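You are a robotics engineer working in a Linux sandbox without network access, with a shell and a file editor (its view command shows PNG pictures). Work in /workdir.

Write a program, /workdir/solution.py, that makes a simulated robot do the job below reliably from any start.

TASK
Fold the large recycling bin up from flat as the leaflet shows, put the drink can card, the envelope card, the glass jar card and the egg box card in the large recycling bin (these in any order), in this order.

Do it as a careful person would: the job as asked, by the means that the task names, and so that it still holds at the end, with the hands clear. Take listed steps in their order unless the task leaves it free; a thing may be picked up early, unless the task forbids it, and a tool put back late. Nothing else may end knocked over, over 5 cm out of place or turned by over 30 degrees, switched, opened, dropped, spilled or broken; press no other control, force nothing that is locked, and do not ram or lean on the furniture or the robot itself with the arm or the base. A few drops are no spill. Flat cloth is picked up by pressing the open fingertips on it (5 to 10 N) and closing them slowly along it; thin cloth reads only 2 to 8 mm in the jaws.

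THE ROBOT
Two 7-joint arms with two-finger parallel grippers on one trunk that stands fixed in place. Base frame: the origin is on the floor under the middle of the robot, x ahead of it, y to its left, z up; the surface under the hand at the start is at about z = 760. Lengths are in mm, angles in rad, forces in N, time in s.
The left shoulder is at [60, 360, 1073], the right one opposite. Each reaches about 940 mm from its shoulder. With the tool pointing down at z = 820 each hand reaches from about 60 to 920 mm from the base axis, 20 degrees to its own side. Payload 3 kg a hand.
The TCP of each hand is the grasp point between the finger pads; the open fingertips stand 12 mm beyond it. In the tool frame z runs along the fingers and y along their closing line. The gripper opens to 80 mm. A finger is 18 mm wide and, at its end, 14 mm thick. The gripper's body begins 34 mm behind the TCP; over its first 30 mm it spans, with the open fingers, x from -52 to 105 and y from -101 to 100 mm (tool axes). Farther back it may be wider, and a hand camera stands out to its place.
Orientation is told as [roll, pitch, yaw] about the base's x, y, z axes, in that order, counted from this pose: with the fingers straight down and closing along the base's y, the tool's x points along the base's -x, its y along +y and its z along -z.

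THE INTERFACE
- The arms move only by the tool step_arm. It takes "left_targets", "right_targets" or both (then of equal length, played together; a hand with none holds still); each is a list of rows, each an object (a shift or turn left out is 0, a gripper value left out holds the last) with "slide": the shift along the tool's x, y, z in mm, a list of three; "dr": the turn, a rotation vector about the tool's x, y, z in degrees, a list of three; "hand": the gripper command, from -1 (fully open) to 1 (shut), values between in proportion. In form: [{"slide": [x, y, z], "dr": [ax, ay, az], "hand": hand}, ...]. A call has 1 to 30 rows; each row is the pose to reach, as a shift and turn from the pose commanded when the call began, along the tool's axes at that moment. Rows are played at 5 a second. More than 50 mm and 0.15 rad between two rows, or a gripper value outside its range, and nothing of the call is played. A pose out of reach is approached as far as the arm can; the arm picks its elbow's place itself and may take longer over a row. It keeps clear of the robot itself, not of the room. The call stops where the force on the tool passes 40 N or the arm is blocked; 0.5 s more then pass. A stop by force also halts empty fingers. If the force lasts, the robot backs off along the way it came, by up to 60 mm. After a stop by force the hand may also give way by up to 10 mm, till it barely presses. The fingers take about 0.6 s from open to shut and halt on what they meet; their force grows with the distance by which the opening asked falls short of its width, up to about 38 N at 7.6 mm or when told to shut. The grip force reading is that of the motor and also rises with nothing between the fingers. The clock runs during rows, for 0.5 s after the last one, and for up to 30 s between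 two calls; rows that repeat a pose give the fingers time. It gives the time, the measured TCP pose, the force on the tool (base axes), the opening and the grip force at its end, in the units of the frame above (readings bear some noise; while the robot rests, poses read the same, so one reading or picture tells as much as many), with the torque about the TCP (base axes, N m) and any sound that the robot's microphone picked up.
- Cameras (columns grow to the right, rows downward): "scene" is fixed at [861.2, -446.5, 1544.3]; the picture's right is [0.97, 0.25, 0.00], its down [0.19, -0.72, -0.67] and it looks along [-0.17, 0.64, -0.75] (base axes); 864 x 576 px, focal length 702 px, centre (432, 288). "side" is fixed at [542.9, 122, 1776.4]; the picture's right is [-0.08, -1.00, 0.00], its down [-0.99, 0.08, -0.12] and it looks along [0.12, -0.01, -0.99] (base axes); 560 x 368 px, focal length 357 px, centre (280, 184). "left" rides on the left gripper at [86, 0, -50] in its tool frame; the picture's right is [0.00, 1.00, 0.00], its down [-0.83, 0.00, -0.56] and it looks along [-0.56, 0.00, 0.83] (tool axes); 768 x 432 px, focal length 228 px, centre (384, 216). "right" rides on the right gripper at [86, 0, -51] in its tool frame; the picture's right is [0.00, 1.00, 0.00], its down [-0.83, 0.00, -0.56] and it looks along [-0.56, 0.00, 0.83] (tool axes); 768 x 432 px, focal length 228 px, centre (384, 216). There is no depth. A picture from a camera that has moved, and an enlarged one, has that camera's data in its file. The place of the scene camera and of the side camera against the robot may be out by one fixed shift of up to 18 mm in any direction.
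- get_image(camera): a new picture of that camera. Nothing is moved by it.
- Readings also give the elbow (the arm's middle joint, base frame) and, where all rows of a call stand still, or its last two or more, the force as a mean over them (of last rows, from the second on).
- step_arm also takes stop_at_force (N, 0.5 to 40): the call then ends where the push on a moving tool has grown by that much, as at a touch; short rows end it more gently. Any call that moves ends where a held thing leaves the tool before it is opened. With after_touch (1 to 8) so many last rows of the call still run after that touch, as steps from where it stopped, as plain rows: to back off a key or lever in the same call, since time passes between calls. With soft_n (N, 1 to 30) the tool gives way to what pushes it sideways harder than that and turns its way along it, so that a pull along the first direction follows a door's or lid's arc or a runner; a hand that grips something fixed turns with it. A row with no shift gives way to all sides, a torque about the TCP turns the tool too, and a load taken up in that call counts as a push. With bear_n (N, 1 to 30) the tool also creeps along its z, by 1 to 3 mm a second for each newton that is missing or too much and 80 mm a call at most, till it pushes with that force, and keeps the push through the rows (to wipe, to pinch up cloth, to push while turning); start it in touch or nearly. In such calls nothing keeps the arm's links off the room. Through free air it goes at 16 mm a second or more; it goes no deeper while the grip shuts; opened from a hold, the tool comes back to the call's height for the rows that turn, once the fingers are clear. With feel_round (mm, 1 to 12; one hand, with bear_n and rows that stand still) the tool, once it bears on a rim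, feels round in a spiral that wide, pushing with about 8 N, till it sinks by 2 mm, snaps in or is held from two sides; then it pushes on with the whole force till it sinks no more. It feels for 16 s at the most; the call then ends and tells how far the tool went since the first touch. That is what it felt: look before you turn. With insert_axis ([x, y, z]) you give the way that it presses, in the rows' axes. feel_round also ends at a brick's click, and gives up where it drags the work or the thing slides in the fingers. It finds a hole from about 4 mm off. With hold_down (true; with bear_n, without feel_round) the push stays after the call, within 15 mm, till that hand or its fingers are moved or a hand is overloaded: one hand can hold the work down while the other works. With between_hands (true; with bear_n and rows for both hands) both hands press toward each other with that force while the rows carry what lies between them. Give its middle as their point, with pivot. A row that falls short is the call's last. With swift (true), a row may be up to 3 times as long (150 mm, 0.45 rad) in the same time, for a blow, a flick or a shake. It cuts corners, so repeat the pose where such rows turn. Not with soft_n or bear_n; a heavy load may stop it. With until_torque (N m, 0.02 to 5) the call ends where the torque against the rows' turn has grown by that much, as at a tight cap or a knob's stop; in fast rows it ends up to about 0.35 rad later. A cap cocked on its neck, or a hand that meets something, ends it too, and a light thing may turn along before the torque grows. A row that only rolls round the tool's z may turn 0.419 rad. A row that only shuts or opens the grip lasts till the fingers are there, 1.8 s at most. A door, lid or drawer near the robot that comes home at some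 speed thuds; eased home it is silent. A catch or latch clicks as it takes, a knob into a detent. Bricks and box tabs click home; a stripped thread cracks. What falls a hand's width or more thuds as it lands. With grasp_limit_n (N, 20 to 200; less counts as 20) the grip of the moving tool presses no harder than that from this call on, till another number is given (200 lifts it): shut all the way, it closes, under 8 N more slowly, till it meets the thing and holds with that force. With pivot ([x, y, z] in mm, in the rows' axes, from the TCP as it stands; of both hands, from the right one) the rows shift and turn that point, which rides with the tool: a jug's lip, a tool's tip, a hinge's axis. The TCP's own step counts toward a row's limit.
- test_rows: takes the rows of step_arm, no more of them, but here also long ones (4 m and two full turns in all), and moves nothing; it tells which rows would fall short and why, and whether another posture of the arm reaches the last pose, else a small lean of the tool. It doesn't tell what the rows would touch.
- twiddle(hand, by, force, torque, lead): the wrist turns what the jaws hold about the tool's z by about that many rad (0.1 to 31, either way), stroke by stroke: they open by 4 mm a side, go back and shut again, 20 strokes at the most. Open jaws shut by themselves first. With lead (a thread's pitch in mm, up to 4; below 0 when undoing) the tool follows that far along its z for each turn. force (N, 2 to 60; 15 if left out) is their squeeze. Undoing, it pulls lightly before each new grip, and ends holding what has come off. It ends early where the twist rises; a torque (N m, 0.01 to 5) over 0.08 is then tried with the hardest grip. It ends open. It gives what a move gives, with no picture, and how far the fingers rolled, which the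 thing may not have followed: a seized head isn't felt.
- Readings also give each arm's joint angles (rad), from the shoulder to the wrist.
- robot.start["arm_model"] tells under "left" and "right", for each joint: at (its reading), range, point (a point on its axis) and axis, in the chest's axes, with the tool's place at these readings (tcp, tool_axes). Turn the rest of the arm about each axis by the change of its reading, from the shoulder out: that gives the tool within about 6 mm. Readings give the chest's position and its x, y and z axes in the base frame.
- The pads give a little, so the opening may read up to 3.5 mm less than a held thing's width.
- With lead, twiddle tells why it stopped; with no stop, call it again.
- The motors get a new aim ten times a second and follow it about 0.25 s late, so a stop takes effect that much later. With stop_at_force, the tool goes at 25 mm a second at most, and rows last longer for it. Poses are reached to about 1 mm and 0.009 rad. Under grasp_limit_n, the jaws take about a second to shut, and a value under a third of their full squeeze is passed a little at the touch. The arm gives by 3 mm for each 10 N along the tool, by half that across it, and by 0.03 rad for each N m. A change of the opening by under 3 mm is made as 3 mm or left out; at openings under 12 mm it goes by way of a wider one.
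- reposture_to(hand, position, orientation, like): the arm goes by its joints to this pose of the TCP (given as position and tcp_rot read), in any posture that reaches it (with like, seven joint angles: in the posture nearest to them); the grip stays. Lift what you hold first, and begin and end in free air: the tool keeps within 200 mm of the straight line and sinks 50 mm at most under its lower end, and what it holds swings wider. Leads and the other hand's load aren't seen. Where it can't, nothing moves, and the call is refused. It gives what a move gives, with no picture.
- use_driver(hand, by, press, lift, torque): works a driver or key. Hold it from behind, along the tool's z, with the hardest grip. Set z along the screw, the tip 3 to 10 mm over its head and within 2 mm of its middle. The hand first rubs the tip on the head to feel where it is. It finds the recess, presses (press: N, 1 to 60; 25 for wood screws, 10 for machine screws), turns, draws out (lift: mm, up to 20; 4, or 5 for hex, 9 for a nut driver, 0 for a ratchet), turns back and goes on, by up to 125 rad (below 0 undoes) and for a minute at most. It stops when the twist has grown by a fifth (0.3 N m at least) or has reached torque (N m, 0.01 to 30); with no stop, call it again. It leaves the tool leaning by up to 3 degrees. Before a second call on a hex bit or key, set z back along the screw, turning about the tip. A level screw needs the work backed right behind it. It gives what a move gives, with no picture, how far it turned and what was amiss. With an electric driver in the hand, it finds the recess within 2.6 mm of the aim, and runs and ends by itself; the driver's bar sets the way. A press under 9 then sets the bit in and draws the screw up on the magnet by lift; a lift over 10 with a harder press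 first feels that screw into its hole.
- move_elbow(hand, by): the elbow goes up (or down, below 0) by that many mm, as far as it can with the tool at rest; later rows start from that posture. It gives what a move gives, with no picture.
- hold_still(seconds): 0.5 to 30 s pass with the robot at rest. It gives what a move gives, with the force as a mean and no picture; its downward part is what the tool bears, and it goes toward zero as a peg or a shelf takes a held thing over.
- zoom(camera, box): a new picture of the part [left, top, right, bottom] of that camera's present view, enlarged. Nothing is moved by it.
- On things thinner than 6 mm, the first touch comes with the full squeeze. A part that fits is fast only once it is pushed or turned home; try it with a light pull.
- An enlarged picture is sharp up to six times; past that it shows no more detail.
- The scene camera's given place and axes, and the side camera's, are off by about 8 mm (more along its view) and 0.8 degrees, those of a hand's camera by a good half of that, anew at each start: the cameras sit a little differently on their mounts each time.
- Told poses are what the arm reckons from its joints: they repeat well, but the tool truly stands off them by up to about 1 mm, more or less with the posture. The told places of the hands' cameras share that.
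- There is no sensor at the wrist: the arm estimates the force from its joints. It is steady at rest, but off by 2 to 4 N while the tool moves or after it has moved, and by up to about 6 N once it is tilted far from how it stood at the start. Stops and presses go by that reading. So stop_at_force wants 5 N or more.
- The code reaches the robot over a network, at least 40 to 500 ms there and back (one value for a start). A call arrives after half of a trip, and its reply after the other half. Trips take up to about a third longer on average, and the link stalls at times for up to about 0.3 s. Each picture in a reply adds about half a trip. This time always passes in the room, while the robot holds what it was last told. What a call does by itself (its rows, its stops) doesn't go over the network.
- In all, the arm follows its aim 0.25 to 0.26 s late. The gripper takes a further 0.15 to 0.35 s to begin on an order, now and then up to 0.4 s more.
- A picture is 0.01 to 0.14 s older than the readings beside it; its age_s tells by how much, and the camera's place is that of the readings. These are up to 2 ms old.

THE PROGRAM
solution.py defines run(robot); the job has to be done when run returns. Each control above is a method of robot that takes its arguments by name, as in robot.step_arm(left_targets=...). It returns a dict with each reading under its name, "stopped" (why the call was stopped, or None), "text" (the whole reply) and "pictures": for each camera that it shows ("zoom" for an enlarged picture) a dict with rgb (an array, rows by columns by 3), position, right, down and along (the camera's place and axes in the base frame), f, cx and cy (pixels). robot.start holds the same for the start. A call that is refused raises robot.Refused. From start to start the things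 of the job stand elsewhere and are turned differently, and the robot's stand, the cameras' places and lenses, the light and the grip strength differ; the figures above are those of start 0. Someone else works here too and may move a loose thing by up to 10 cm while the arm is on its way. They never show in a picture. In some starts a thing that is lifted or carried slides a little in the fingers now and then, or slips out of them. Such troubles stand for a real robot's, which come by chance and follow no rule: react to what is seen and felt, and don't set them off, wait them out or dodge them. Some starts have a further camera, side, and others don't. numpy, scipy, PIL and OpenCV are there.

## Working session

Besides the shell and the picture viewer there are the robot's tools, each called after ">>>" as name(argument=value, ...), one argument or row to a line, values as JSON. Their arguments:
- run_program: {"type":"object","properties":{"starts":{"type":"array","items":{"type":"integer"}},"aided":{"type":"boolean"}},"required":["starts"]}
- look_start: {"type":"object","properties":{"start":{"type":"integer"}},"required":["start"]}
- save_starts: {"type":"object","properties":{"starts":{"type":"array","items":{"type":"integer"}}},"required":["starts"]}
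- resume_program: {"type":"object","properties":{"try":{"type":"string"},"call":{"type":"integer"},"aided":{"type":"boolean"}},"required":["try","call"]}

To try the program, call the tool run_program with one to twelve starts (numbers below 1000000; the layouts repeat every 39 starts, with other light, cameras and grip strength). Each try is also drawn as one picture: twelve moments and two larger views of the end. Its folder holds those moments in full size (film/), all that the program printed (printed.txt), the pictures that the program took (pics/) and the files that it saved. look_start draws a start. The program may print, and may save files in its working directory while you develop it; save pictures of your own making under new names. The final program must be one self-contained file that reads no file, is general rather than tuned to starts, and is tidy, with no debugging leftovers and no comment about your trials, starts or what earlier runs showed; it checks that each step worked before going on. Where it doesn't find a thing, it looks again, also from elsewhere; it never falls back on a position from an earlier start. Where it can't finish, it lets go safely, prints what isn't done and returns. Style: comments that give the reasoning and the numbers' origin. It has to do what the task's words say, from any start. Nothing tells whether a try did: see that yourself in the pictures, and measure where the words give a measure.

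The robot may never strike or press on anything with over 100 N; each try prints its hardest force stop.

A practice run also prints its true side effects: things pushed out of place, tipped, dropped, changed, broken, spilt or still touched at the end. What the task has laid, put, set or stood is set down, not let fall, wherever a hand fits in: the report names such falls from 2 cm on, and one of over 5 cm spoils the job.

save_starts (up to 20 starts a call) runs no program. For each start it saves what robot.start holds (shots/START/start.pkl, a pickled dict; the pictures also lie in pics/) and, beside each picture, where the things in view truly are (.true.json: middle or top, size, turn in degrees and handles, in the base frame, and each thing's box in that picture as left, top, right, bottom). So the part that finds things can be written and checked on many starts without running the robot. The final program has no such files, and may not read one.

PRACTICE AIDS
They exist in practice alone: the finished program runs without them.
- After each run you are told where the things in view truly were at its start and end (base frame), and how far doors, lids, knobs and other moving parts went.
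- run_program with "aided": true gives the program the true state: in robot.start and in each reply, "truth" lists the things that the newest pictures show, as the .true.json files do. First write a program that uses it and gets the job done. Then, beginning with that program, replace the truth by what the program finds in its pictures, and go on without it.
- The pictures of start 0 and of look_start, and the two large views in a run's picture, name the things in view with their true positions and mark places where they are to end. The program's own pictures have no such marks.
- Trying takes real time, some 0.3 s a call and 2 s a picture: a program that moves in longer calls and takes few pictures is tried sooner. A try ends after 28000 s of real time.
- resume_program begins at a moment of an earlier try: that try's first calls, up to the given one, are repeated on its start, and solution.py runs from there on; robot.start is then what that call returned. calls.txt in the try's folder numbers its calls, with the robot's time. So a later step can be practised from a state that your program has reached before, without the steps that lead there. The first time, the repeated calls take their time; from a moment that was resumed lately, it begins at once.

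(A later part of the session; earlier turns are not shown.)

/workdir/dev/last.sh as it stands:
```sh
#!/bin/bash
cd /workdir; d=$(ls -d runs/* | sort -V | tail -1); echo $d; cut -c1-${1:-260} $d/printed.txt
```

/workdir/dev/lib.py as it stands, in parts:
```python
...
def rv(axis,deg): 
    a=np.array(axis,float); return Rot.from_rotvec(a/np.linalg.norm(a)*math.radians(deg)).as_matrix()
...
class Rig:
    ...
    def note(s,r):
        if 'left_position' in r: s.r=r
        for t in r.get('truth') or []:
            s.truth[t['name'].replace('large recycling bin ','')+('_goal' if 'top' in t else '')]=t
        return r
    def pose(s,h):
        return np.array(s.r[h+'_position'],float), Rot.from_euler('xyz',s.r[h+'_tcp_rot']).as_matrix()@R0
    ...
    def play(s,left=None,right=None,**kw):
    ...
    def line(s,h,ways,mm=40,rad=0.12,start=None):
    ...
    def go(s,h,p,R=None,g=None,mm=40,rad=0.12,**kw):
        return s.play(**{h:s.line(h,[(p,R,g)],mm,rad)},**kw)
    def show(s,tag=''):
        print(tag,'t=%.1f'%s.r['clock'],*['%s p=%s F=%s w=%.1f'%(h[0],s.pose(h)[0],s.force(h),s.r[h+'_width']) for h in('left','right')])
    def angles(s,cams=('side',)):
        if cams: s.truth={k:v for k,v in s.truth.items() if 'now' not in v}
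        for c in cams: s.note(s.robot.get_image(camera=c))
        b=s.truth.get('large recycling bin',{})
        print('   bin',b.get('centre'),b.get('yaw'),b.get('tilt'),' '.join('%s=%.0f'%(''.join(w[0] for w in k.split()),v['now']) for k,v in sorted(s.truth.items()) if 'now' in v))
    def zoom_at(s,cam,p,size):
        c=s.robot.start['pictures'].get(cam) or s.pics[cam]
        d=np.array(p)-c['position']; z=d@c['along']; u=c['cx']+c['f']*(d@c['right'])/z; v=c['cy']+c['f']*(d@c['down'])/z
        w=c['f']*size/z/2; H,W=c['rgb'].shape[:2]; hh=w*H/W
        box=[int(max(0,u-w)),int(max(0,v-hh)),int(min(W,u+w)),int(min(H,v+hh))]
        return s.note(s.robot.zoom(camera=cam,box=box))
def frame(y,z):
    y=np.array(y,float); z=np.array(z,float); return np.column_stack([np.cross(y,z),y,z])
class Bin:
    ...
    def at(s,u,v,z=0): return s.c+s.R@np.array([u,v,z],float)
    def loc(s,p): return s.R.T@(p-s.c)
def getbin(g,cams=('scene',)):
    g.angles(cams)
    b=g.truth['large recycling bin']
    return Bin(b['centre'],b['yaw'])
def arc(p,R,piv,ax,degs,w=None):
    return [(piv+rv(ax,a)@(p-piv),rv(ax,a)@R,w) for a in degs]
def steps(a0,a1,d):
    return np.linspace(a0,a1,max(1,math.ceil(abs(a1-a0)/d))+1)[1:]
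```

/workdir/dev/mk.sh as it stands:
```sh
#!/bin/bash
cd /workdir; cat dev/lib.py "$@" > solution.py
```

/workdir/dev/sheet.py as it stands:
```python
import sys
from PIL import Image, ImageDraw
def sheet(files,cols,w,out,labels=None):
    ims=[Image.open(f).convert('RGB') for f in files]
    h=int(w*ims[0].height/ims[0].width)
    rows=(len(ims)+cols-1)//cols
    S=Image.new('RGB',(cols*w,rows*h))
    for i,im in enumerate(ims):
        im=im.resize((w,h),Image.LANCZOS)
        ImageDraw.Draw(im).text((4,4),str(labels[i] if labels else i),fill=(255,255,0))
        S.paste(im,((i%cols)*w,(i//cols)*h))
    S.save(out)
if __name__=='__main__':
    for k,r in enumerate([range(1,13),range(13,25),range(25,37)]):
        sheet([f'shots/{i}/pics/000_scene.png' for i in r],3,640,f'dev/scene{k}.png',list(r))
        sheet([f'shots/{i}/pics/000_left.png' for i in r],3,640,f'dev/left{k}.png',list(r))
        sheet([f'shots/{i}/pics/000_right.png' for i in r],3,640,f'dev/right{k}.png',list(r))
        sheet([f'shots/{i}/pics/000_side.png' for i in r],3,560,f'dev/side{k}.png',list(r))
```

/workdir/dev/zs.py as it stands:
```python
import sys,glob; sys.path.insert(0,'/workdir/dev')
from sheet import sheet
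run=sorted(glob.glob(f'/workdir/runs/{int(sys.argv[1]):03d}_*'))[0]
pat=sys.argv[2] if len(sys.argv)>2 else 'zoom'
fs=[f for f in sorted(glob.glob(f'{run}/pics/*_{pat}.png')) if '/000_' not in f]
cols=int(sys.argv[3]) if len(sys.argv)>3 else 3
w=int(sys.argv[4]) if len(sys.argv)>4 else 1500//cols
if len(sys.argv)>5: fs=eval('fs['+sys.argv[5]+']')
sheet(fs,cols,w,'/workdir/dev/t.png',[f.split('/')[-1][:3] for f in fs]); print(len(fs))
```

>>> run_program(
  starts=[12],
  aided=true,
)

```text
start 12: the program ran to its end; ended at 39 s after 30 calls; force stops 1, the hardest at 40 N; side effects: none; picture: runs/009_start12/film.png
truly, at the start (base frame, mm): large recycling bin middle [719.0, 66.0, 761.0], turned 86.0 degrees; drink can card middle [648.0, -216.0, 786.0], turned -61.0 degrees; large recycling bin top [715.0, 66.0, 762.0], turned 86.0 degrees; envelope card middle [694.0, -296.0, 786.0], turned -61.0 degrees; glass jar card middle [708.0, -209.0, 786.0], turned -61.0 degrees; egg box card middle [754.0, -289.0, 786.0], turned -61.0 degrees; sweet wrapper card middle [716.0, -336.0, 786.0], turned -61.0 degrees; large recycling bin right back ear middle [648.0, 166.0, 761.0], turned to -0.0 degrees (shut 90.0, open 0.0); tea bag card middle [671.0, -256.0, 786.0], turned -61.0 degrees; large recycling bin right outer wall middle [726.0, 170.0, 761.0], turned to 0.0 degrees (shut 90.0, open 0.0); large recycling bin back wall middle [640.0, 71.0, 761.0], turned to -0.0 degrees (shut 90.0, open 0.0); large recycling bin right wall top middle [728.0, 201.0, 761.0], turned to -0.0 degrees (shut 90.0, open 0.0); large recycling bin right inner wall middle [730.0, 231.0, 761.0], turned to -0.0 degrees (shut 90.0, open 0.0); glue tube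 card middle [731.0, -249.0, 786.0], turned -61.0 degrees; card holder middle [707.0, -262.0, 769.0], turned -61.0 degrees; large recycling bin right front ear middle [803.0, 156.0, 761.0], turned to -0.0 degrees (shut 90.0, open 0.0)
truly, at the end (base frame, mm): large recycling bin middle [777.0, 61.0, 761.0], turned 86.0 degrees; drink can card middle [648.0, -216.0, 786.0], turned -61.0 degrees; large recycling bin top [773.0, 62.0, 762.0], turned 86.0 degrees; envelope card middle [694.0, -296.0, 786.0], turned -61.0 degrees; glass jar card middle [708.0, -209.0, 786.0], turned -61.0 degrees; egg box card middle [754.0, -289.0, 786.0], turned -61.0 degrees; large recycling bin back wall middle [698.0, 67.0, 761.0], turned to 0.2 degrees (shut 90.0, open 0.0); large recycling bin left back ear middle [693.0, -29.0, 761.0], turned to 0.4 degrees (shut 90.0, open 0.0); large recycling bin right back ear middle [706.0, 162.0, 761.0], turned to 0.1 degrees (shut 90.0, open 0.0); large recycling bin left outer wall middle [770.0, -43.0, 761.0], turned to 0.0 degrees (shut 90.0, open 0.0); large recycling bin right outer wall middle [784.0, 165.0, 761.0], turned to 0.1 degrees (shut 90.0, open 0.0); large recycling bin left wall top middle [768.0, -74.0, 761.0], turned to -0.0 degrees (shut 90.0, open 0.0); large recycling bin right wall top middle [786.0, 196.0, 761.0], turned to -0.1 degrees (shut 90.0, open 0.0); large recycling bin front wall middle [856.0, 56.0, 761.0], turned to 0.3 degrees (shut 90.0, open 0.0); large recycling bin left inner wall middle [766.0, -104.0, 761.0], turned to 0.0 degrees (shut 90.0, open 0.0); large recycling bin right inner wall middle [788.0, 226.0, 761.0], turned to -0.1 degrees (shut 90.0, open 0.0)
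truly, parts that move: large recycling bin right back ear turns from 90 (shut) to 0 (open) degrees: -0 at the start, -0 to 0.1 on the way, 0.1 at the end; large recycling bin right outer wall turns from 90 (shut) to 0 (open) degrees: 0 at the start, 0 to 0.3 on the way, 0.1 at the end; large recycling bin back wall turns from 90 (shut) to 0 (open) degrees: -0 at the start, -0 to 11.4 on the way, 0.2 at the end; large recycling bin right wall top turns from 90 (shut) to 0 (open) degrees: -0 at the start, -0.1 to -0 on the way, -0.1 at the end; large recycling bin right inner wall turns from 90 (shut) to 0 (open) degrees: -0 at the start, -0.1 to -0 on the way, -0.1 at the end; large recycling bin right front ear turns from 90 (shut) to 0 (open) degrees: -0 at the start, -0 to 0.3 on the way, 0.3 at the end; large recycling bin left back ear turns from 90 (shut) to 0 (open) degrees: 0 at the start, 0 to 0.4 on the way, 0.4 at the end; large recycling bin left outer wall turns from 90 (shut) to 0 (open) degrees: 0 at the start, 0 to 0.4 on the way, 0 at the end
V1 bear t=5.9 l p=[648.   70.9 773.9] F=[-4.9  2.5 19.3] w=79.2 r p=[ 580.5 -381.4 1079.4] F=[-0.2  0.6  1.8] w=80.1
    [-0.1 71.2 13.9] [-0.019, 0.002, 1.506]
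STOPPED stopped in row 1 (left hand): the force on the tool passed its limit at 40 N (the readings are from after the stop); the commanded pose is now the measured one
closed t=7.2 l p=[649.1  70.8 774.2] F=[ 1.  -1.3  0.1] w=71.2 r p=[ 581.2 -381.3 1079.1] F=[0.2 0.5 1.3] w=80.1
    0.0
tilted t=9.4 l p=[651.6  70.2 782.3] F=[ 1.2 -0.2 -0.4] w=50.3 r p=[ 581.  -381.4 1079. ] F=[0.  0.1 1.4] w=80.1
    0.0 [0.152, 0.0, 1.501]
   bin [725.0, 64.0, 761.0] 86.0 0 bw=0 fw=0 lbe=0 lfe=0 low=0 lwt=-0 rbe=0 rfe=0 riw=-0 row=0 rwt=-0
   bin [725.0, 64.0, 761.0] 86.0 0 bw=0 fw=0 lbe=0 liw=-0 low=0 lwt=-0 rbe=0 riw=-0 row=0 rwt=-0
   bin [725.0, 64.0, 761.0] 86.0 0 bw=0 fw=0 lbe=0 liw=-0 low=0 lwt=-0 rbe=0 riw=-0 row=0 rwt=-0
V2 bear t=17.3 l p=[654.   68.8 773.9] F=[-5.   0.4 14.5] w=79.6 r p=[ 580.7 -381.3 1079.3] F=[-0.3  1.1  1.2] w=80.1
    [-0.2 71.2 13.9] [-0.016, -0.002, 1.506]
closed t=19.0 l p=[654.8  68.7 774. ] F=[-2.1 -0.8 13.5] w=72.6 r p=[ 580.7 -381.4 1079.3] F=[-0.4  0.9  1.2] w=80.1
    8.8
tilted t=22.2 l p=[692.7  65.7 781.2] F=[-4.4  2.2 12.1] w=69.9 r p=[ 580.6 -381.4 1079.3] F=[-0.5  1.9  0.1] w=80.1
    0.0 [0.161, 0.0, 1.505]
   bin [760.0, 61.0, 761.0] 86.0 0 bw=0 fw=0 lbe=0 lfe=0 liw=-0 low=0 lwt=0 rbe=0 rfe=0 riw=-0 row=0 rwt=-0
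   bin [760.0, 62.0, 761.0] 86.0 0 bw=0 fw=0 lbe=0 liw=0 low=0 lwt=0 rbe=0 riw=0 row=0 rwt=0
   bin [760.0, 62.0, 761.0] 86.0 0 bw=0 fw=0 lbe=0 liw=0 low=0 lwt=0 rbe=0 riw=0 row=0 rwt=0
V3 bear t=30.2 l p=[689.9  66.4 773.8] F=[-6.6  2.8 23.2] w=79.2 r p=[ 580.6 -381.3 1079.4] F=[-1.1  2.3  0.6] w=80.1
    [-0.5 70.2 13.8] [-0.019, 0.001, 1.503]
closed t=31.9 l p=[690.7  66.1 773.9] F=[-3.9  1.7 22.6] w=73.1 r p=[ 580.6 -381.3 1079.4] F=[-1.1  2.3  0.7] w=80.1
    7.9
tilted t=34.3 l p=[692.7  65.5 779.4] F=[-3.   2.4 16. ] w=52.4 r p=[ 580.8 -381.2 1079.4] F=[0.1 2.8 0.8] w=80.1
    9.7 [0.155, 0.004, 1.503]
   bin [771.0, 61.0, 761.0] 86.0 0 bw=11 fw=0 lbe=0 lfe=0 liw=0 low=0 lwt=0 rbe=0 rfe=0 riw=0 row=0 rwt=-0
   bin [777.0, 61.0, 761.0] 86.0 0 bw=0 fw=0 lbe=0 liw=0 low=0 lwt=-0 rbe=0 riw=-0 row=0 rwt=-0
```

```bash
cd /workdir; dev/last.sh; python3 dev/zs.py 9 zoom 3
```

```text
runs/009_start12
V1 bear t=5.9 l p=[648.   70.9 773.9] F=[-4.9  2.5 19.3] w=79.2 r p=[ 580.5 -381.4 1079.4] F=[-0.2  0.6  1.8] w=80.1
    [-0.1 71.2 13.9] [-0.019, 0.002, 1.506]
STOPPED stopped in row 1 (left hand): the force on the tool passed its limit at 40 N (the readings are from after the stop); the commanded pose is now the measured one
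closed t=7.2 l p=[649.1  70.8 774.2] F=[ 1.  -1.3  0.1] w=71.2 r p=[ 581.2 -381.3 1079.1] F=[0.2 0.5 1.3] w=80.1
    0.0
tilted t=9.4 l p=[651.6  70.2 782.3] F=[ 1.2 -0.2 -0.4] w=50.3 r p=[ 581.  -381.4 1079. ] F=[0.  0.1 1.4] w=80.1
    0.0 [0.152, 0.0, 1.501]
   bin [725.0, 64.0, 761.0] 86.0 0 bw=0 fw=0 lbe=0 lfe=0 low=0 lwt=-0 rbe=0 rfe=0 riw=-0 row=0 rwt=-0
   bin [725.0, 64.0, 761.0] 86.0 0 bw=0 fw=0 lbe=0 liw=-0 low=0 lwt=-0 rbe=0 riw=-0 row=0 rwt=-0
   bin [725.0, 64.0, 761.0] 86.0 0 bw=0 fw=0 lbe=0 liw=-0 low=0 lwt=-0 rbe=0 riw=-0 row=0 rwt=-0
V2 bear t=17.3 l p=[654.   68.8 773.9] F=[-5.   0.4 14.5] w=79.6 r p=[ 580.7 -381.3 1079.3] F=[-0.3  1.1  1.2] w=80.1
    [-0.2 71.2 13.9] [-0.016, -0.002, 1.506]
closed t=19.0 l p=[654.8  68.7 774. ] F=[-2.1 -0.8 13.5] w=72.6 r p=[ 580.7 -381.4 1079.3] F=[-0.4  0.9  1.2] w=80.1
    8.8
tilted t=22.2 l p=[692.7  65.7 781.2] F=[-4.4  2.2 12.1] w=69.9 r p=[ 580.6 -381.4 1079.3] F=[-0.5  1.9  0.1] w=80.1
    0.0 [0.161, 0.0, 1.505]
   bin [760.0, 61.0, 761.0] 86.0 0 bw=0 fw=0 lbe=0 lfe=0 liw=-0 low=0 lwt=0 rbe=0 rfe=0 riw=-0 row=0 rwt=-0
   bin [760.0, 62.0, 761.0] 86.0 0 bw=0 fw=0 lbe=0 liw=0 low=0 lwt=0 rbe=0 riw=0 row=0 rwt=0
   bin [760.0, 62.0, 761.0] 86.0 0 bw=0 fw=0 lbe=0 liw=0 low=0 lwt=0 rbe=0 riw=0 row=0 rwt=0
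V3 bear t=30.2 l p=[689.9  66.4 773.8] F=[-6.6  2.8 23.2] w=79.2 r p=[ 580.6 -381.3 1079.4] F=[-1.1  2.3  0.6] w=80.1
    [-0.5 70.2 13.8] [-0.019, 0.001, 1.503]
closed t=31.9 l p=[690.7  66.1 773.9] F=[-3.9  1.7 22.6] w=73.1 r p=[ 580.6 -381.3 1079.4] F=[-1.1  2.3  0.7] w=80.1
    7.9
tilted t=34.3 l p=[692.7  65.5 779.4] F=[-3.   2.4 16. ] w=52.4 r p=[ 580.8 -381.2 1079.4] F=[0.1 2.8 0.8] w=80.1
    9.7 [0.155, 0.004, 1.503]
   bin [771.0, 61.0, 761.0] 86.0 0 bw=11 fw=0 lbe=0 lfe=0 liw=0 low=0 lwt=0 rbe=0 rfe=0 riw=0 row=0 rwt=-0
   bin [777.0, 61.0, 761.0] 86.0 0 bw=0 fw=0 lbe=0 liw=0 low=0 lwt=-0 rbe=0 riw=-0 row=0 rwt=-0
3
```

```bash
cd /workdir; cat >> dev/lib.py <<'E'
def drag(g,h,B,to,yaw,N=6):
    R=frame(B.u,-Z)
    if R[1,1]<0: R=frame(-B.u,-Z)
    g.go(h,B.at(0,0,60),R,80)
    g.go(h,B.at(0,0,17),R,80)
    p,Q=g.pose(h)
    g.play(**{h:[(p,R,80)]*3},bear_n=N)
    p,Q=g.pose(h)
    dy=(yaw-math.degrees(math.atan2(B.u[1],B.u[0]))+90)%180-90
    g.play(**{h:g.line(h,[(np.array([to[0],to[1],p[2]]),rv(Z,dy)@R)],mm=10,rad=0.05)},bear_n=N); g.show('dragged')
    p,Q=g.pose(h); g.go(h,p+Z*80)
    B=getbin(g)
    if B.v[0]>0: B=Bin(B.c,np.degrees(np.arctan2(-B.u[1],-B.u[0])))
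    return B
def wallpose(hinge,n,a,r,off=0,flip=1):
    """tool along a wall raised by a degrees, TCP r from the hinge"""
    a=math.radians(a); d=n*math.cos(a)+Z*math.sin(a); o=n*math.sin(a)-Z*math.cos(a)
    return hinge+d*r+o*off, frame(o*flip,-d)
E
cat > dev/e4.py <<'E'
def run(robot):
    g=Rig(robot); B=Bin((719,66),86)
    h='left'
    B=drag(g,h,B,(600,130),90)
    n=B.v; H=B.at(0,51,1)
    p,R=wallpose(H,n,45,30)
    g.go(h,p+n*45+Z*90,R,80); g.show(); print(g.r['left_joint angles'])
    g.go(h,p+n*45-Z*0,R,80); g.show(); print(g.r['left_joint angles'])
    g.go(h,p+n*10-Z*4,R,80,mm=10)
    g.go(h,p,R,80,mm=10); g.show('in')
    g.zoom_at('scene',B.at(0,70,20),300); g.angles([])
    g.play(left=[(p,R,w) for w in (70,60,50,40,30,20,10,0,0)]); g.show('grasp'); print(g.r['left_torque'],g.r['left_gripper_force'])
    g.zoom_at('scene',B.at(0,70,20),300); g.angles([])
    a0=45
    for a1 in (45,70,90,105,115):
        g.play(left=[wallpose(H,n,a,30 if a1<100 else 45)+(0,) for a in steps(a0,a1,5)]); a0=a1
        g.show('fold %d'%a1); print(g.r['left_torque'])
        g.angles(['scene'])
        p,Q=g.pose(h); g.play(left=[(p,Q,w) for w in (20,40,60,80,80)]); g.show('open'); print(g.r['left_torque'])
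        g.zoom_at('scene',B.at(0,70,20),300)
        g.angles([])
        g.note(robot.hold_still(seconds=5)); g.angles([])
        if a1==90: p,Q=wallpose(H,n,90,45)
        g.play(left=[(p,Q,w) for w in (80,60,40,20,0,0)])
    p,Q=g.pose(h); g.play(left=[(p,Q,w) for w in (20,40,60,80,80)])
    g.go(h,p+Z*100)
    g.angles(['scene'])
E
dev/mk.sh dev/e4.py
```

```text
(no output)
```

>>> run_program(
  starts=[12],
  aided=true,
)

```text
start 12: the program ran to its end; ended at 97 s after 46 calls; force stops 0; side effects: none; picture: runs/010_start12/film.png
truly, at the start (base frame, mm): large recycling bin middle [719.0, 66.0, 761.0], turned 86.0 degrees; drink can card middle [648.0, -216.0, 786.0], turned -61.0 degrees; large recycling bin top [715.0, 66.0, 762.0], turned 86.0 degrees; envelope card middle [694.0, -296.0, 786.0], turned -61.0 degrees; glass jar card middle [708.0, -209.0, 786.0], turned -61.0 degrees; egg box card middle [754.0, -289.0, 786.0], turned -61.0 degrees; sweet wrapper card middle [716.0, -336.0, 786.0], turned -61.0 degrees; large recycling bin right back ear middle [648.0, 166.0, 761.0], turned to -0.0 degrees (shut 90.0, open 0.0); tea bag card middle [671.0, -256.0, 786.0], turned -61.0 degrees; large recycling bin right outer wall middle [726.0, 170.0, 761.0], turned to 0.0 degrees (shut 90.0, open 0.0); large recycling bin back wall middle [640.0, 71.0, 761.0], turned to -0.0 degrees (shut 90.0, open 0.0); large recycling bin right wall top middle [728.0, 201.0, 761.0], turned to -0.0 degrees (shut 90.0, open 0.0); large recycling bin right inner wall middle [730.0, 231.0, 761.0], turned to -0.0 degrees (shut 90.0, open 0.0); glue tube card middle [731.0, -249.0, 786.0], turned -61.0 degrees; card holder middle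 [707.0, -262.0, 769.0], turned -61.0 degrees; large recycling bin right front ear middle [803.0, 156.0, 761.0], turned to -0.0 degrees (shut 90.0, open 0.0)
truly, at the end (base frame, mm): large recycling bin middle [698.0, 98.0, 761.0], turned 87.0 degrees; drink can card middle [648.0, -216.0, 786.0], turned -61.0 degrees; large recycling bin top [694.0, 99.0, 762.0], turned 87.0 degrees; envelope card middle [694.0, -296.0, 786.0], turned -61.0 degrees; glass jar card middle [708.0, -209.0, 786.0], turned -61.0 degrees; egg box card middle [754.0, -289.0, 786.0], turned -61.0 degrees; large recycling bin back wall middle [623.0, 103.0, 776.0], turned to 31.9 degrees (shut 90.0, open 0.0); large recycling bin left back ear middle [619.0, 7.0, 775.0], turned to 0.5 degrees (shut 90.0, open 0.0); large recycling bin right back ear middle [630.0, 198.0, 775.0], turned to 0.0 degrees (shut 90.0, open 0.0); large recycling bin left outer wall middle [692.0, -6.0, 761.0], turned to 0.0 degrees (shut 90.0, open 0.0); large recycling bin right outer wall middle [705.0, 203.0, 761.0], turned to 0.0 degrees (shut 90.0, open 0.0); large recycling bin left wall top middle [691.0, -37.0, 761.0], turned to 0.0 degrees (shut 90.0, open 0.0); large recycling bin right wall top middle [706.0, 233.0, 761.0], turned to 0.0 degrees (shut 90.0, open 0.0); large recycling bin front wall middle [778.0, 94.0, 761.0], turned to 0.5 degrees (shut 90.0, open 0.0); large recycling bin left inner wall middle [689.0, -67.0, 761.0], turned to 0.0 degrees (shut 90.0, open 0.0); large recycling bin right inner wall middle [708.0, 263.0, 761.0], turned to 0.0 degrees (shut 90.0, open 0.0)
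truly, parts that move: large recycling bin right back ear turns from 90 (shut) to 0 (open) degrees: -0 at the start, -0 to -0 on the way, 0 at the end; large recycling bin right outer wall turns from 90 (shut) to 0 (open) degrees: 0 at the start, 0 to 0.1 on the way, 0 at the end; large recycling bin back wall turns from 90 (shut) to 0 (open) degrees: -0 at the start, -0 to 80.3 on the way, 31.9 at the end; large recycling bin right wall top turns from 90 (shut) to 0 (open) degrees: -0 at the start, -0 to -0 on the way, 0 at the end; large recycling bin right inner wall turns from 90 (shut) to 0 (open) degrees: -0 at the start, -0 to -0 on the way, 0 at the end; large recycling bin right front ear turns from 90 (shut) to 0 (open) degrees: -0 at the start, -0 to 0.3 on the way, 0.3 at the end; large recycling bin front wall turns from 90 (shut) to 0 (open) degrees: -0 at the start, -0 to 1.2 on the way, 0.5 at the end; large recycling bin left outer wall turns from 90 (shut) to 0 (open) degrees: 0 at the start, 0 to 0.2 on the way, 0 at the end
53.0, 102.0, 761.0] 87.0 0 bw=19 fw=1 lbe=0 lfe=0 liw=0 low=-0 lwt=0 rbe=0 row=-0 rwt=0
   bin [653.0, 102.0, 761.0] 87.0 0 bw=19 fw=1 lbe=0 lfe=0 liw=0 low=-0 lwt=0 rbe=0 row=-0 rwt=0
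fold 70 t=41.0 l p=[588.3 103.8 797.9] F=[ 5.3 -1.6 13.5] w=1.7 r p=[ 581.  -381.2 1079.2] F=[0.5 1.2 0.1] w=80.1
[0.1, -0.43, -0.03]
   bin [654.0, 101.0, 761.0] 87.0 0 bw=67 fw=1 lbe=0 lfe=0 low=0 lwt=0 rbe=0 rfe=0 row=0 rwt=0
open t=44.0 l p=[588.  103.9 797.6] F=[ 1.5 -1.1 -1. ] w=79.6 r p=[ 581.  -381.3 1079. ] F=[0.3 1.8 0.9] w=80.1
[0.25, 0.12, 0.08]
   bin [667.0, 101.0, 761.0] 88.0 0 bw=33 fw=1 lbe=0 lfe=0 liw=0 low=-0 lwt=0 rbe=0 rfe=0 row=-0 rwt=0
   bin [667.0, 101.0, 761.0] 88.0 0 bw=33 fw=1 lbe=0 lfe=0 liw=0 low=-0 lwt=0 rbe=0 rfe=0 row=-0 rwt=0
fold 90 t=55.0 l p=[600.  103.4 803.3] F=[11.5 -1.  37.4] w=3.9 r p=[ 580.5 -381.4 1079.4] F=[-0.3  2.   0.4] w=80.1
[0.14, -0.74, 0.11]
   bin [658.0, 100.0, 761.0] 87.0 0 bw=80 fw=1 lbe=0 lfe=0 low=0 lwt=0 rbe=0 rfe=0 row=0 rwt=0
open t=58.1 l p=[589.3 106.3 779.7] F=[ 0.4  0.2 -0.6] w=80.1 r p=[ 581.3 -381.3 1079. ] F=[-0.2  1.7  1.3] w=80.1
[0.08, 0.13, 0.14]
   bin [663.0, 100.0, 761.0] 87.0 0 bw=35 fw=1 lbe=0 lfe=0 low=0 lwt=0 rbe=0 rfe=0 riw=0 row=0 rwt=0
   bin [663.0, 100.0, 761.0] 87.0 0 bw=35 fw=1 lbe=0 lfe=0 low=0 lwt=0 rbe=0 rfe=0 riw=0 row=0 rwt=0
fold 105 t=68.5 l p=[606.2 104.2 804.5] F=[ 0.1 -0.7 -1.2] w=0.0 r p=[ 581.2 -381.3 1079.1] F=[0.6 1.  0.8] w=80.1
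[0.31, 0.09, 0.13]
   bin [698.0, 98.0, 761.0] 87.0 0 bw=32 fw=0 lbe=0 liw=0 low=0 lwt=0 rbe=0 riw=0 row=0 rwt=0
open t=71.6 l p=[606.3 104.4 804.4] F=[ 0.2 -0.6 -1.3] w=80.1 r p=[ 581.3 -381.3 1079.1] F=[0.6 0.9 0.7] w=80.1
[0.27, 0.15, 0.14]
   bin [698.0, 98.0, 761.0] 87.0 0 bw=32 fw=0 lbe=0 liw=0 low=0 lwt=0 rbe=0 riw=0 row=0 rwt=0
   bin [698.0, 98.0, 761.0] 87.0 0 bw=32 fw=0 lbe=0 liw=0 low=0 lwt=0 rbe=0 riw=0 row=0 rwt=0
fold 115 t=81.1 l p=[611.8 103.5 801.7] F=[0.3 0.4 0.3] w=0.0 r p=[ 581.  -381.4 1079.1] F=[0.3 0.  1.5] w=80.1
[0.0, 0.02, 0.05]
   bin [698.0, 98.0, 761.0] 87.0 0 bw=32 fw=0 lbe=0 liw=0 low=0 lwt=0 rbe=0 riw=0 row=0 rwt=0
open t=84.2 l p=[612.2 103.6 801.7] F=[0.6 0.6 0. ] w=80.1 r p=[ 581.3 -381.3 1079. ] F=[0.6 0.  1.6] w=80.1
[0.01, 0.06, 0.11]
   bin [698.0, 98.0, 761.0] 87.0 0 bw=32 fw=0 lbe=0 liw=0 low=0 lwt=0 rbe=0 riw=0 row=0 rwt=0
   bin [698.0, 98.0, 761.0] 87.0 0 bw=32 fw=0 lbe=0 liw=0 low=0 lwt=0 rbe=0 riw=0 row=0 rwt=0
   bin [698.0, 98.0, 761.0] 87.0 0 bw=32 fw=0 lbe=0 liw=0 low=0 lwt=0 rbe=0 riw=0 row=0 rwt=0
```

```bash
cd /workdir; dev/last.sh | head -12; python3 dev/zs.py 10 zoom 3
```

```text
runs/010_start12
dragged t=8.2 l p=[601.9 129.5 774.9] F=[ 4. -1.  7.] w=79.9 r p=[ 580.9 -381.4 1079.1] F=[-0.7  1.5  1.9] w=80.1
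   bin [645.0, 102.0, 761.0] 87.0 0 bw=0 fw=0 lbe=0 low=0 lwt=0 rbe=0 rfe=0 riw=0 row=0 rwt=0
 t=13.6 l p=[528.2 108.1 872.1] F=[ 0.6 -1.7 -2.4] w=80.1 r p=[ 581.2 -381.1 1079. ] F=[0.5 1.4 0.2] w=80.1
[1.107, 0.478, -0.34, 2.531, 0.764, -0.569, 1.58]
 t=15.0 l p=[528.1 106.1 813.2] F=[ 1.  -1.6 -0.1] w=80.1 r p=[ 581.  -381.4 1079.1] F=[-0.4  2.   0.8] w=80.1
[1.299, 0.717, -0.581, 2.52, 0.403, -0.567, 2.058]
in t=18.6 l p=[574.  105.9 783.1] F=[-1.5 -1.7 -2.5] w=80.1 r p=[ 581.  -381.4 1079. ] F=[-0.7  2.1  0.6] w=80.1
   bin [645.0, 102.0, 761.0] 87.0 0 bw=0 fw=0 lbe=0 lfe=0 liw=0 low=0 lwt=0 rbe=0 rfe=0 riw=0 row=0 rwt=0
grasp t=26.9 l p=[573.5 105.4 783.9] F=[ 0.4 -2.7  2.3] w=3.4 r p=[ 581.  -381.4 1079.1] F=[-0.5  2.1  0.7] w=80.1
[0.39, -0.48, 0.12] 12.0
   bin [652.0, 102.0, 761.0] 87.0 0 bw=38 fw=1 lbe=0 lfe=0 liw=0 low=0 lwt=0 rbe=0 rfe=0 riw=0 row=0 rwt=0
7
```

View /workdir/dev/t.png

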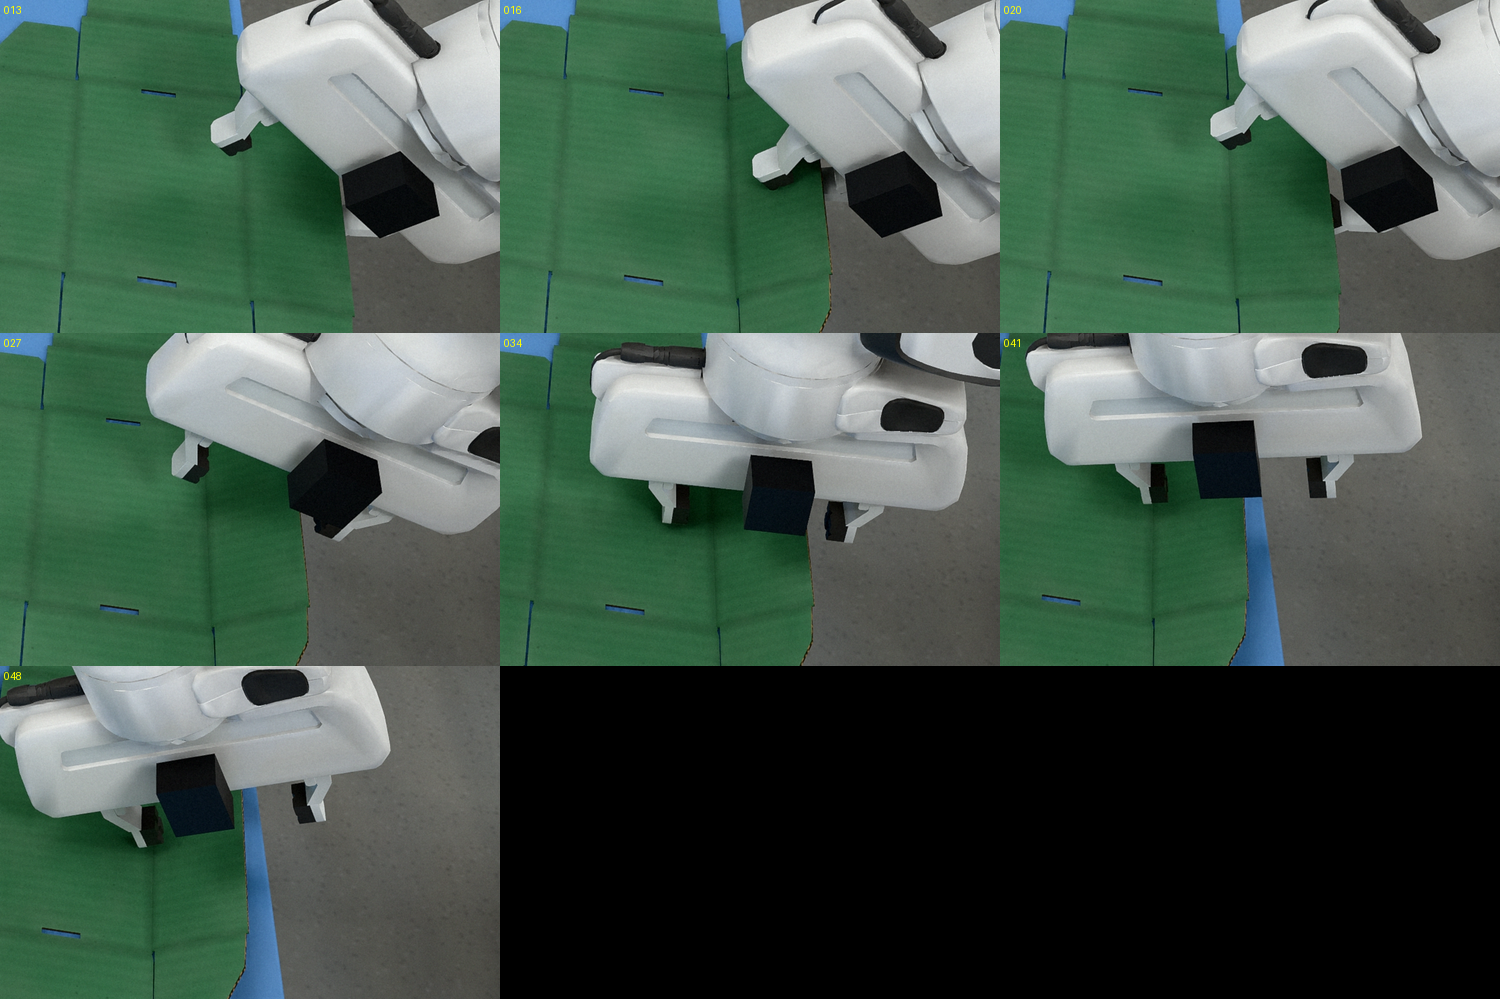

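```bash
cd /workdir; dev/last.sh 130| sed -n 12,20p; cat runs/010*/calls.txt | head -20
```

```text
   bin [652.0, 102.0, 761.0] 87.0 0 bw=38 fw=1 lbe=0 lfe=0 liw=0 low=0 lwt=0 rbe=0 rfe=0 riw=0 row=0 rwt=0
fold 45 t=28.2 l p=[573.5 105.4 783.9] F=[ 0.2 -1.9  4.2] w=3.6 r p=[ 581.  -381.3 1079.1] F=[-0.6  2.1  0.6] w=80.1
[0.45, -0.49, 0.15]
   bin [652.0, 102.0, 761.0] 87.0 0 bw=38 fw=1 lbe=0 lfe=0 liw=0 low=0 lwt=0 rbe=0 row=0 rwt=0
open t=32.0 l p=[574.3 102.9 785.4] F=[-1.2 -1.3 -2.6] w=80.1 r p=[ 580.9 -381.6 1079. ] F=[-0.7  1.   0.4] w=80.1
[0.16, -0.29, 0.1]
   bin [653.0, 102.0, 761.0] 87.0 0 bw=19 fw=1 lbe=0 lfe=0 liw=0 low=-0 lwt=0 rbe=0 row=-0 rwt=0
   bin [653.0, 102.0, 761.0] 87.0 0 bw=19 fw=1 lbe=0 lfe=0 liw=0 low=-0 lwt=0 rbe=0 row=-0 rwt=0
fold 70 t=41.0 l p=[588.3 103.8 797.9] F=[ 5.3 -1.6 13.5] w=1.7 r p=[ 581.  -381.2 1079.2] F=[0.5 1.2 0.1] w=80.1
1 2.3 s step_arm
2 3.4 s step_arm
3 4.7 s step_arm
4 8.2 s step_arm
5 9.6 s step_arm
6 9.8 s get_image
7 13.6 s step_arm
8 15.0 s step_arm
9 16.7 s step_arm
10 18.6 s step_arm
11 18.8 s zoom
12 26.9 s step_arm
13 27.1 s zoom
14 28.2 s step_arm
15 28.4 s get_image
16 32.0 s step_arm
17 32.4 s zoom
18 38.3 s hold_still
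19 39.2 s step_arm
20 41.0 s step_arm
```

```bash
cd /workdir; cat > dev/e6.py <<'E'
def run(robot):
    g=Rig(robot); h='left'
    B=getbin(g); n=B.v; ax=np.cross(n,Z)
    H=B.at(0,51,1)
    p,R=g.pose(h); print(B.loc(p))
    a0=0
    for a1 in (10,20,30,40,50,60,70,80):
        g.play(left=arc(p,R,H+Z*0.5,ax,steps(a0,a1,5))); a0=a1
        g.show('fold %d'%(45+a1)); print(g.r['left_torque'])
        g.angles(['scene'])
    p,Q=g.pose(h)
    g.play(left=[(p,Q,6)]*3); g.show(); g.angles([])
    g.go(h,p-Q[:,2]*50,Q,mm=5); g.show(); g.angles([])
    g.go(h,p-Q[:,2]*50+Z*60,Q)
    g.angles(['scene'])
    g.note(robot.hold_still(seconds=20)); g.angles([])
E
dev/mk.sh dev/e6.py
```

```text
(no output)
```

>>> resume_program(
  try="010_start12",
  call=12,
  aided=true,
)

```text
start 12: the program ran to its end; ended at 67 s after 22 calls; force stops 0; side effects: big bin back is still touched; picture: runs/011_start12/film.png
truly, at the start (base frame, mm): large recycling bin middle [719.0, 66.0, 761.0], turned 86.0 degrees; drink can card middle [648.0, -216.0, 786.0], turned -61.0 degrees; large recycling bin top [715.0, 66.0, 762.0], turned 86.0 degrees; envelope card middle [694.0, -296.0, 786.0], turned -61.0 degrees; glass jar card middle [708.0, -209.0, 786.0], turned -61.0 degrees; egg box card middle [754.0, -289.0, 786.0], turned -61.0 degrees; sweet wrapper card middle [716.0, -336.0, 786.0], turned -61.0 degrees; large recycling bin right back ear middle [648.0, 166.0, 761.0], turned to -0.0 degrees (shut 90.0, open 0.0); tea bag card middle [671.0, -256.0, 786.0], turned -61.0 degrees; large recycling bin right outer wall middle [726.0, 170.0, 761.0], turned to 0.0 degrees (shut 90.0, open 0.0); large recycling bin back wall middle [640.0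, 71.0, 761.0], turned to -0.0 degrees (shut 90.0, open 0.0); large recycling bin right wall top middle [728.0, 201.0, 761.0], turned to -0.0 degrees (shut 90.0, open 0.0); large recycling bin right inner wall middle [730.0, 231.0, 761.0], turned to -0.0 degrees (shut 90.0, open 0.0); glue tube card middle [731.0, -249.0, 786.0], turned -61.0 degrees; card holder middle [707.0, -262.0, 769.0], turned -61.0 degrees; large recycling bin right front ear middle [803.0, 156.0, 761.0], turned to -0.0 degrees (shut 90.0, open 0.0)
truly, at the end (base frame, mm): large recycling bin middle [670.0, 100.0, 831.0], turned 86.0 degrees; drink can card middle [648.0, -216.0, 786.0], turned -61.0 degrees; large recycling bin top [668.0, 100.0, 834.0], turned 86.0 degrees; envelope card middle [694.0, -296.0, 786.0], turned -61.0 degrees; glass jar card middle [708.0, -209.0, 786.0], turned -61.0 degrees; egg box card middle [754.0, -289.0, 786.0], turned -61.0 degrees; large recycling bin back wall middle [643.0, 101.0, 891.0], turned to 70.7 degrees (shut 90.0, open 0.0); large recycling bin left back ear middle [636.0, 6.0, 889.0], turned to 0.5 degrees (shut 90.0, open 0.0); large recycling bin right back ear middle [648.0, 197.0, 889.0], turned to 0.0 degrees (shut 90.0, open 0.0); large recycling bin left outer wall middle [663.0, -5.0, 831.0], turned to 0.0 degrees (shut 90.0, open 0.0); large recycling bin right outer wall middle [677.0, 204.0, 831.0], turned to -0.0 degrees (shut 90.0, open 0.0); large recycling bin front wall middle [730.0, 96.0, 779.0], turned to 1.8 degrees (shut 90.0, open 0.0); large recycling bin left wall top middle [662.0, -35.0, 831.0], turned to 0.0 degrees (shut 90.0, open 0.0); large recycling bin right wall top middle [679.0, 235.0, 831.0], turned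 to 0.0 degrees (shut 90.0, open 0.0); large recycling bin left front ear middle [723.0, 0.0, 780.0], turned to 0.3 degrees (shut 90.0, open 0.0); large recycling bin right front ear middle [735.0, 191.0, 780.0], turned to 0.3 degrees (shut 90.0, open 0.0)
truly, parts that move: large recycling bin right back ear turns from 90 (shut) to 0 (open) degrees: -0 at the start, -0 to -0 on the way, 0 at the end; large recycling bin right outer wall turns from 90 (shut) to 0 (open) degrees: 0 at the start, 0 to 0.3 on the way, -0 at the end; large recycling bin back wall turns from 90 (shut) to 0 (open) degrees: -0 at the start, -0 to 122.5 on the way, 70.7 at the end; large recycling bin right wall top turns from 90 (shut) to 0 (open) degrees: -0 at the start, -0 to -0 on the way, 0 at the end; large recycling bin right inner wall turns from 90 (shut) to 0 (open) degrees: -0 at the start, -0 to -0 on the way, 0 at the end; large recycling bin right front ear turns from 90 (shut) to 0 (open) degrees: -0 at the start, -0 to 0.3 on the way, 0.3 at the end; large recycling bin front wall turns from 90 (shut) to 0 (open) degrees: -0 at the start, -0 to 2 on the way, 1.8 at the end; large recycling bin left outer wall turns from 90 (shut) to 0 (open) degrees: 0 at the start, 0 to 0.3 on the way, 0 at the end
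=0 lwt=0 rbe=0 row=0 rwt=0
[-0.6 79.  23.9]
fold 55 t=28.4 l p=[576.  106.  787.7] F=[ 1.4 -2.9  4.1] w=3.6 r p=[ 581.  -381.3 1079.1] F=[-1.   1.6  0.9] w=80.1
[0.47, -0.26, 0.08]
   bin [651.0, 102.0, 761.0] 87.0 0 bw=47 fw=1 lbe=0 lfe=0 low=0 lwt=0 rbe=0 rfe=0 row=0 rwt=0
fold 65 t=30.0 l p=[582.4 106.  792.4] F=[-0.8 -1.8  3.3] w=3.1 r p=[ 581.3 -380.8 1079.2] F=[-0.6  1.2  0.6] w=80.1
[0.21, -0.55, 0.0]
   bin [651.0, 103.0, 761.0] 87.0 0 bw=60 fw=1 lbe=0 lfe=0 low=0 lwt=0 rbe=0 rfe=0 row=0 rwt=0
fold 75 t=31.4 l p=[588.7 104.8 794.8] F=[ 1.2 -0.7  4.4] w=2.7 r p=[ 581.  -381.6 1079.1] F=[-0.9  1.4  0.6] w=80.1
[-0.06, -0.19, -0.01]
   bin [651.0, 102.0, 761.0] 87.0 0 bw=70 fw=1 lbe=0 lfe=0 low=0 lwt=0 rbe=0 rfe=0 row=0 rwt=0
fold 85 t=33.2 l p=[593.3 104.5 796.1] F=[ 0.4 -0.4  2.5] w=2.6 r p=[ 580.9 -381.5 1079.1] F=[-0.7  1.3  0.5] w=80.1
[0.22, -0.3, 0.12]
   bin [649.0, 101.0, 761.0] 87.0 0 bw=82 fw=1 lbe=0 lfe=0 low=0 lwt=0 rbe=0 rfe=0 row=0 rwt=0
fold 95 t=34.7 l p=[600.1 103.9 796.5] F=[-0.1 -0.4  2.6] w=2.0 r p=[ 581.  -381.5 1079.1] F=[-0.1  0.8  0.6] w=80.1
[0.24, 0.13, -0.02]
   bin [648.0, 102.0, 761.0] 87.0 0 bw=94 fw=1 lbe=0 lfe=0 low=0 lwt=0 rbe=0 rfe=0 row=0 rwt=0
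fold 105 t=37.0 l p=[607.7 103.2 796.4] F=[ 0.5 -0.8 -0.3] w=1.9 r p=[ 581.1 -381.4 1079. ] F=[-0.1  0.9  0.4] w=80.1
[0.2, 0.05, -0.06]
   bin [650.0, 101.0, 761.0] 87.0 1 bw=104 fw=1 lbe=0 lfe=0 low=0 lwt=0 rbe=0 rfe=0 row=0 rwt=0
fold 115 t=38.5 l p=[612.  103.2 795.3] F=[ 0.6  0.  -0.9] w=1.9 r p=[ 581.  -381.4 1079.1] F=[0.  0.7 1. ] w=80.1
[0.2, 0.05, -0.04]
   bin [648.0, 101.0, 762.0] 87.0 1 bw=113 fw=1 lbe=0 lfe=0 low=0 lwt=0 rbe=0 rfe=0 row=0 rwt=0
fold 125 t=40.0 l p=[617.7 103.5 793.9] F=[2.  1.1 0.7] w=1.9 r p=[ 581.  -381.4 1079.1] F=[-0.2  0.5  0.6] w=80.1
[-0.02, 0.31, -0.1]
   bin [649.0, 102.0, 763.0] 87.0 2 bw=122 fw=2 lbe=0 lfe=0 low=0 lwt=0 rbe=0 rfe=0 row=0 rwt=0
 t=41.9 l p=[617.9 103.3 792.9] F=[1.4 1.2 1.2] w=6.1 r p=[ 581.1 -381.4 1079.1] F=[ 0.5  0.6 -0.4] w=80.1
   bin [655.0, 101.0, 761.0] 87.0 0 bw=111 fw=1 lbe=0 lfe=0 low=0 lwt=0 rbe=0 rfe=0 row=0 rwt=0
 t=44.9 l p=[646.5 101.7 834.4] F=[ 1.3 -1.2 -0.8] w=6.1 r p=[ 581.1 -381.4 1079.1] F=[ 0.4  0.6 -0.3] w=80.1
   bin [682.0, 100.0, 789.0] 87.0 16 bw=95 fw=2 lbe=0 lfe=0 low=0 lwt=0 rbe=0 rfe=0 row=0 rwt=0
   bin [670.0, 100.0, 831.0] 86.0 41 bw=71 fw=2 lbe=0 lfe=0 low=0 lwt=0 rbe=0 rfe=0 row=0 rwt=0
   bin [670.0, 100.0, 831.0] 86.0 41 bw=71 fw=2 lbe=0 lfe=0 low=0 lwt=0 rbe=0 rfe=0 row=-0 rwt=0
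```

```bash
cd /workdir; dev/last.sh 130 | head -16
```

```text
runs/011_start12
   bin [652.0, 102.0, 761.0] 87.0 0 bw=38 fw=1 lbe=0 lfe=0 liw=0 low=0 lwt=0 rbe=0 row=0 rwt=0
[-0.6 79.  23.9]
fold 55 t=28.4 l p=[576.  106.  787.7] F=[ 1.4 -2.9  4.1] w=3.6 r p=[ 581.  -381.3 1079.1] F=[-1.   1.6  0.9] w=80.1
[0.47, -0.26, 0.08]
   bin [651.0, 102.0, 761.0] 87.0 0 bw=47 fw=1 lbe=0 lfe=0 low=0 lwt=0 rbe=0 rfe=0 row=0 rwt=0
fold 65 t=30.0 l p=[582.4 106.  792.4] F=[-0.8 -1.8  3.3] w=3.1 r p=[ 581.3 -380.8 1079.2] F=[-0.6  1.2  0.6] w=80.1
[0.21, -0.55, 0.0]
   bin [651.0, 103.0, 761.0] 87.0 0 bw=60 fw=1 lbe=0 lfe=0 low=0 lwt=0 rbe=0 rfe=0 row=0 rwt=0
fold 75 t=31.4 l p=[588.7 104.8 794.8] F=[ 1.2 -0.7  4.4] w=2.7 r p=[ 581.  -381.6 1079.1] F=[-0.9  1.4  0.6] w=80.1
[-0.06, -0.19, -0.01]
   bin [651.0, 102.0, 761.0] 87.0 0 bw=70 fw=1 lbe=0 lfe=0 low=0 lwt=0 rbe=0 rfe=0 row=0 rwt=0
fold 85 t=33.2 l p=[593.3 104.5 796.1] F=[ 0.4 -0.4  2.5] w=2.6 r p=[ 580.9 -381.5 1079.1] F=[-0.7  1.3  0.5] w=80.1
[0.22, -0.3, 0.12]
   bin [649.0, 101.0, 761.0] 87.0 0 bw=82 fw=1 lbe=0 lfe=0 low=0 lwt=0 rbe=0 rfe=0 row=0 rwt=0
fold 95 t=34.7 l p=[600.1 103.9 796.5] F=[-0.1 -0.4  2.6] w=2.0 r p=[ 581.  -381.5 1079.1] F=[-0.1  0.8  0.6] w=80.1
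```

```bash
cd /workdir; cat > dev/e6.py <<'E'
def run(robot):
    g=Rig(robot); h='left'
    def state():
        B=getbin(g); return B,B.v,np.cross(B.v,Z),B.at(0,51,1),g.truth['back wall']['now']
    for tgt,dwell in ((60,0),(90,0),(90,0),(90,20),(110,0),(128,0),(128,0),(128,20)):
        B,n,ax,H,a=state()
        p,R=g.pose(h)
        g.play(left=arc(p,R,H,ax,steps(0,tgt-a,6)))
        if dwell: g.note(robot.hold_still(seconds=dwell))
        B,n,ax,H,a1=state(); g.show(); print(g.r['left_torque'])
        p,R=g.pose(h)
        g.play(left=arc(p,R,H,ax,steps(0,-min(30,a1-45),6)))
        p,R=g.pose(h)
        g.play(left=[(p,R,60)]*3)
        B,n,ax,H,a2=state()
        print('=== max',a1,'rest',a2,'dwell',dwell)
        p,R=wallpose(H,n,max(a2,45),51 if a2>44 else 40)
        g.go(h,p,R,mm=10)
        g.play(left=[(p,R,0)]*3); g.show('regrasp')
E
dev/mk.sh dev/e6.py
```

```text
(no output)
```

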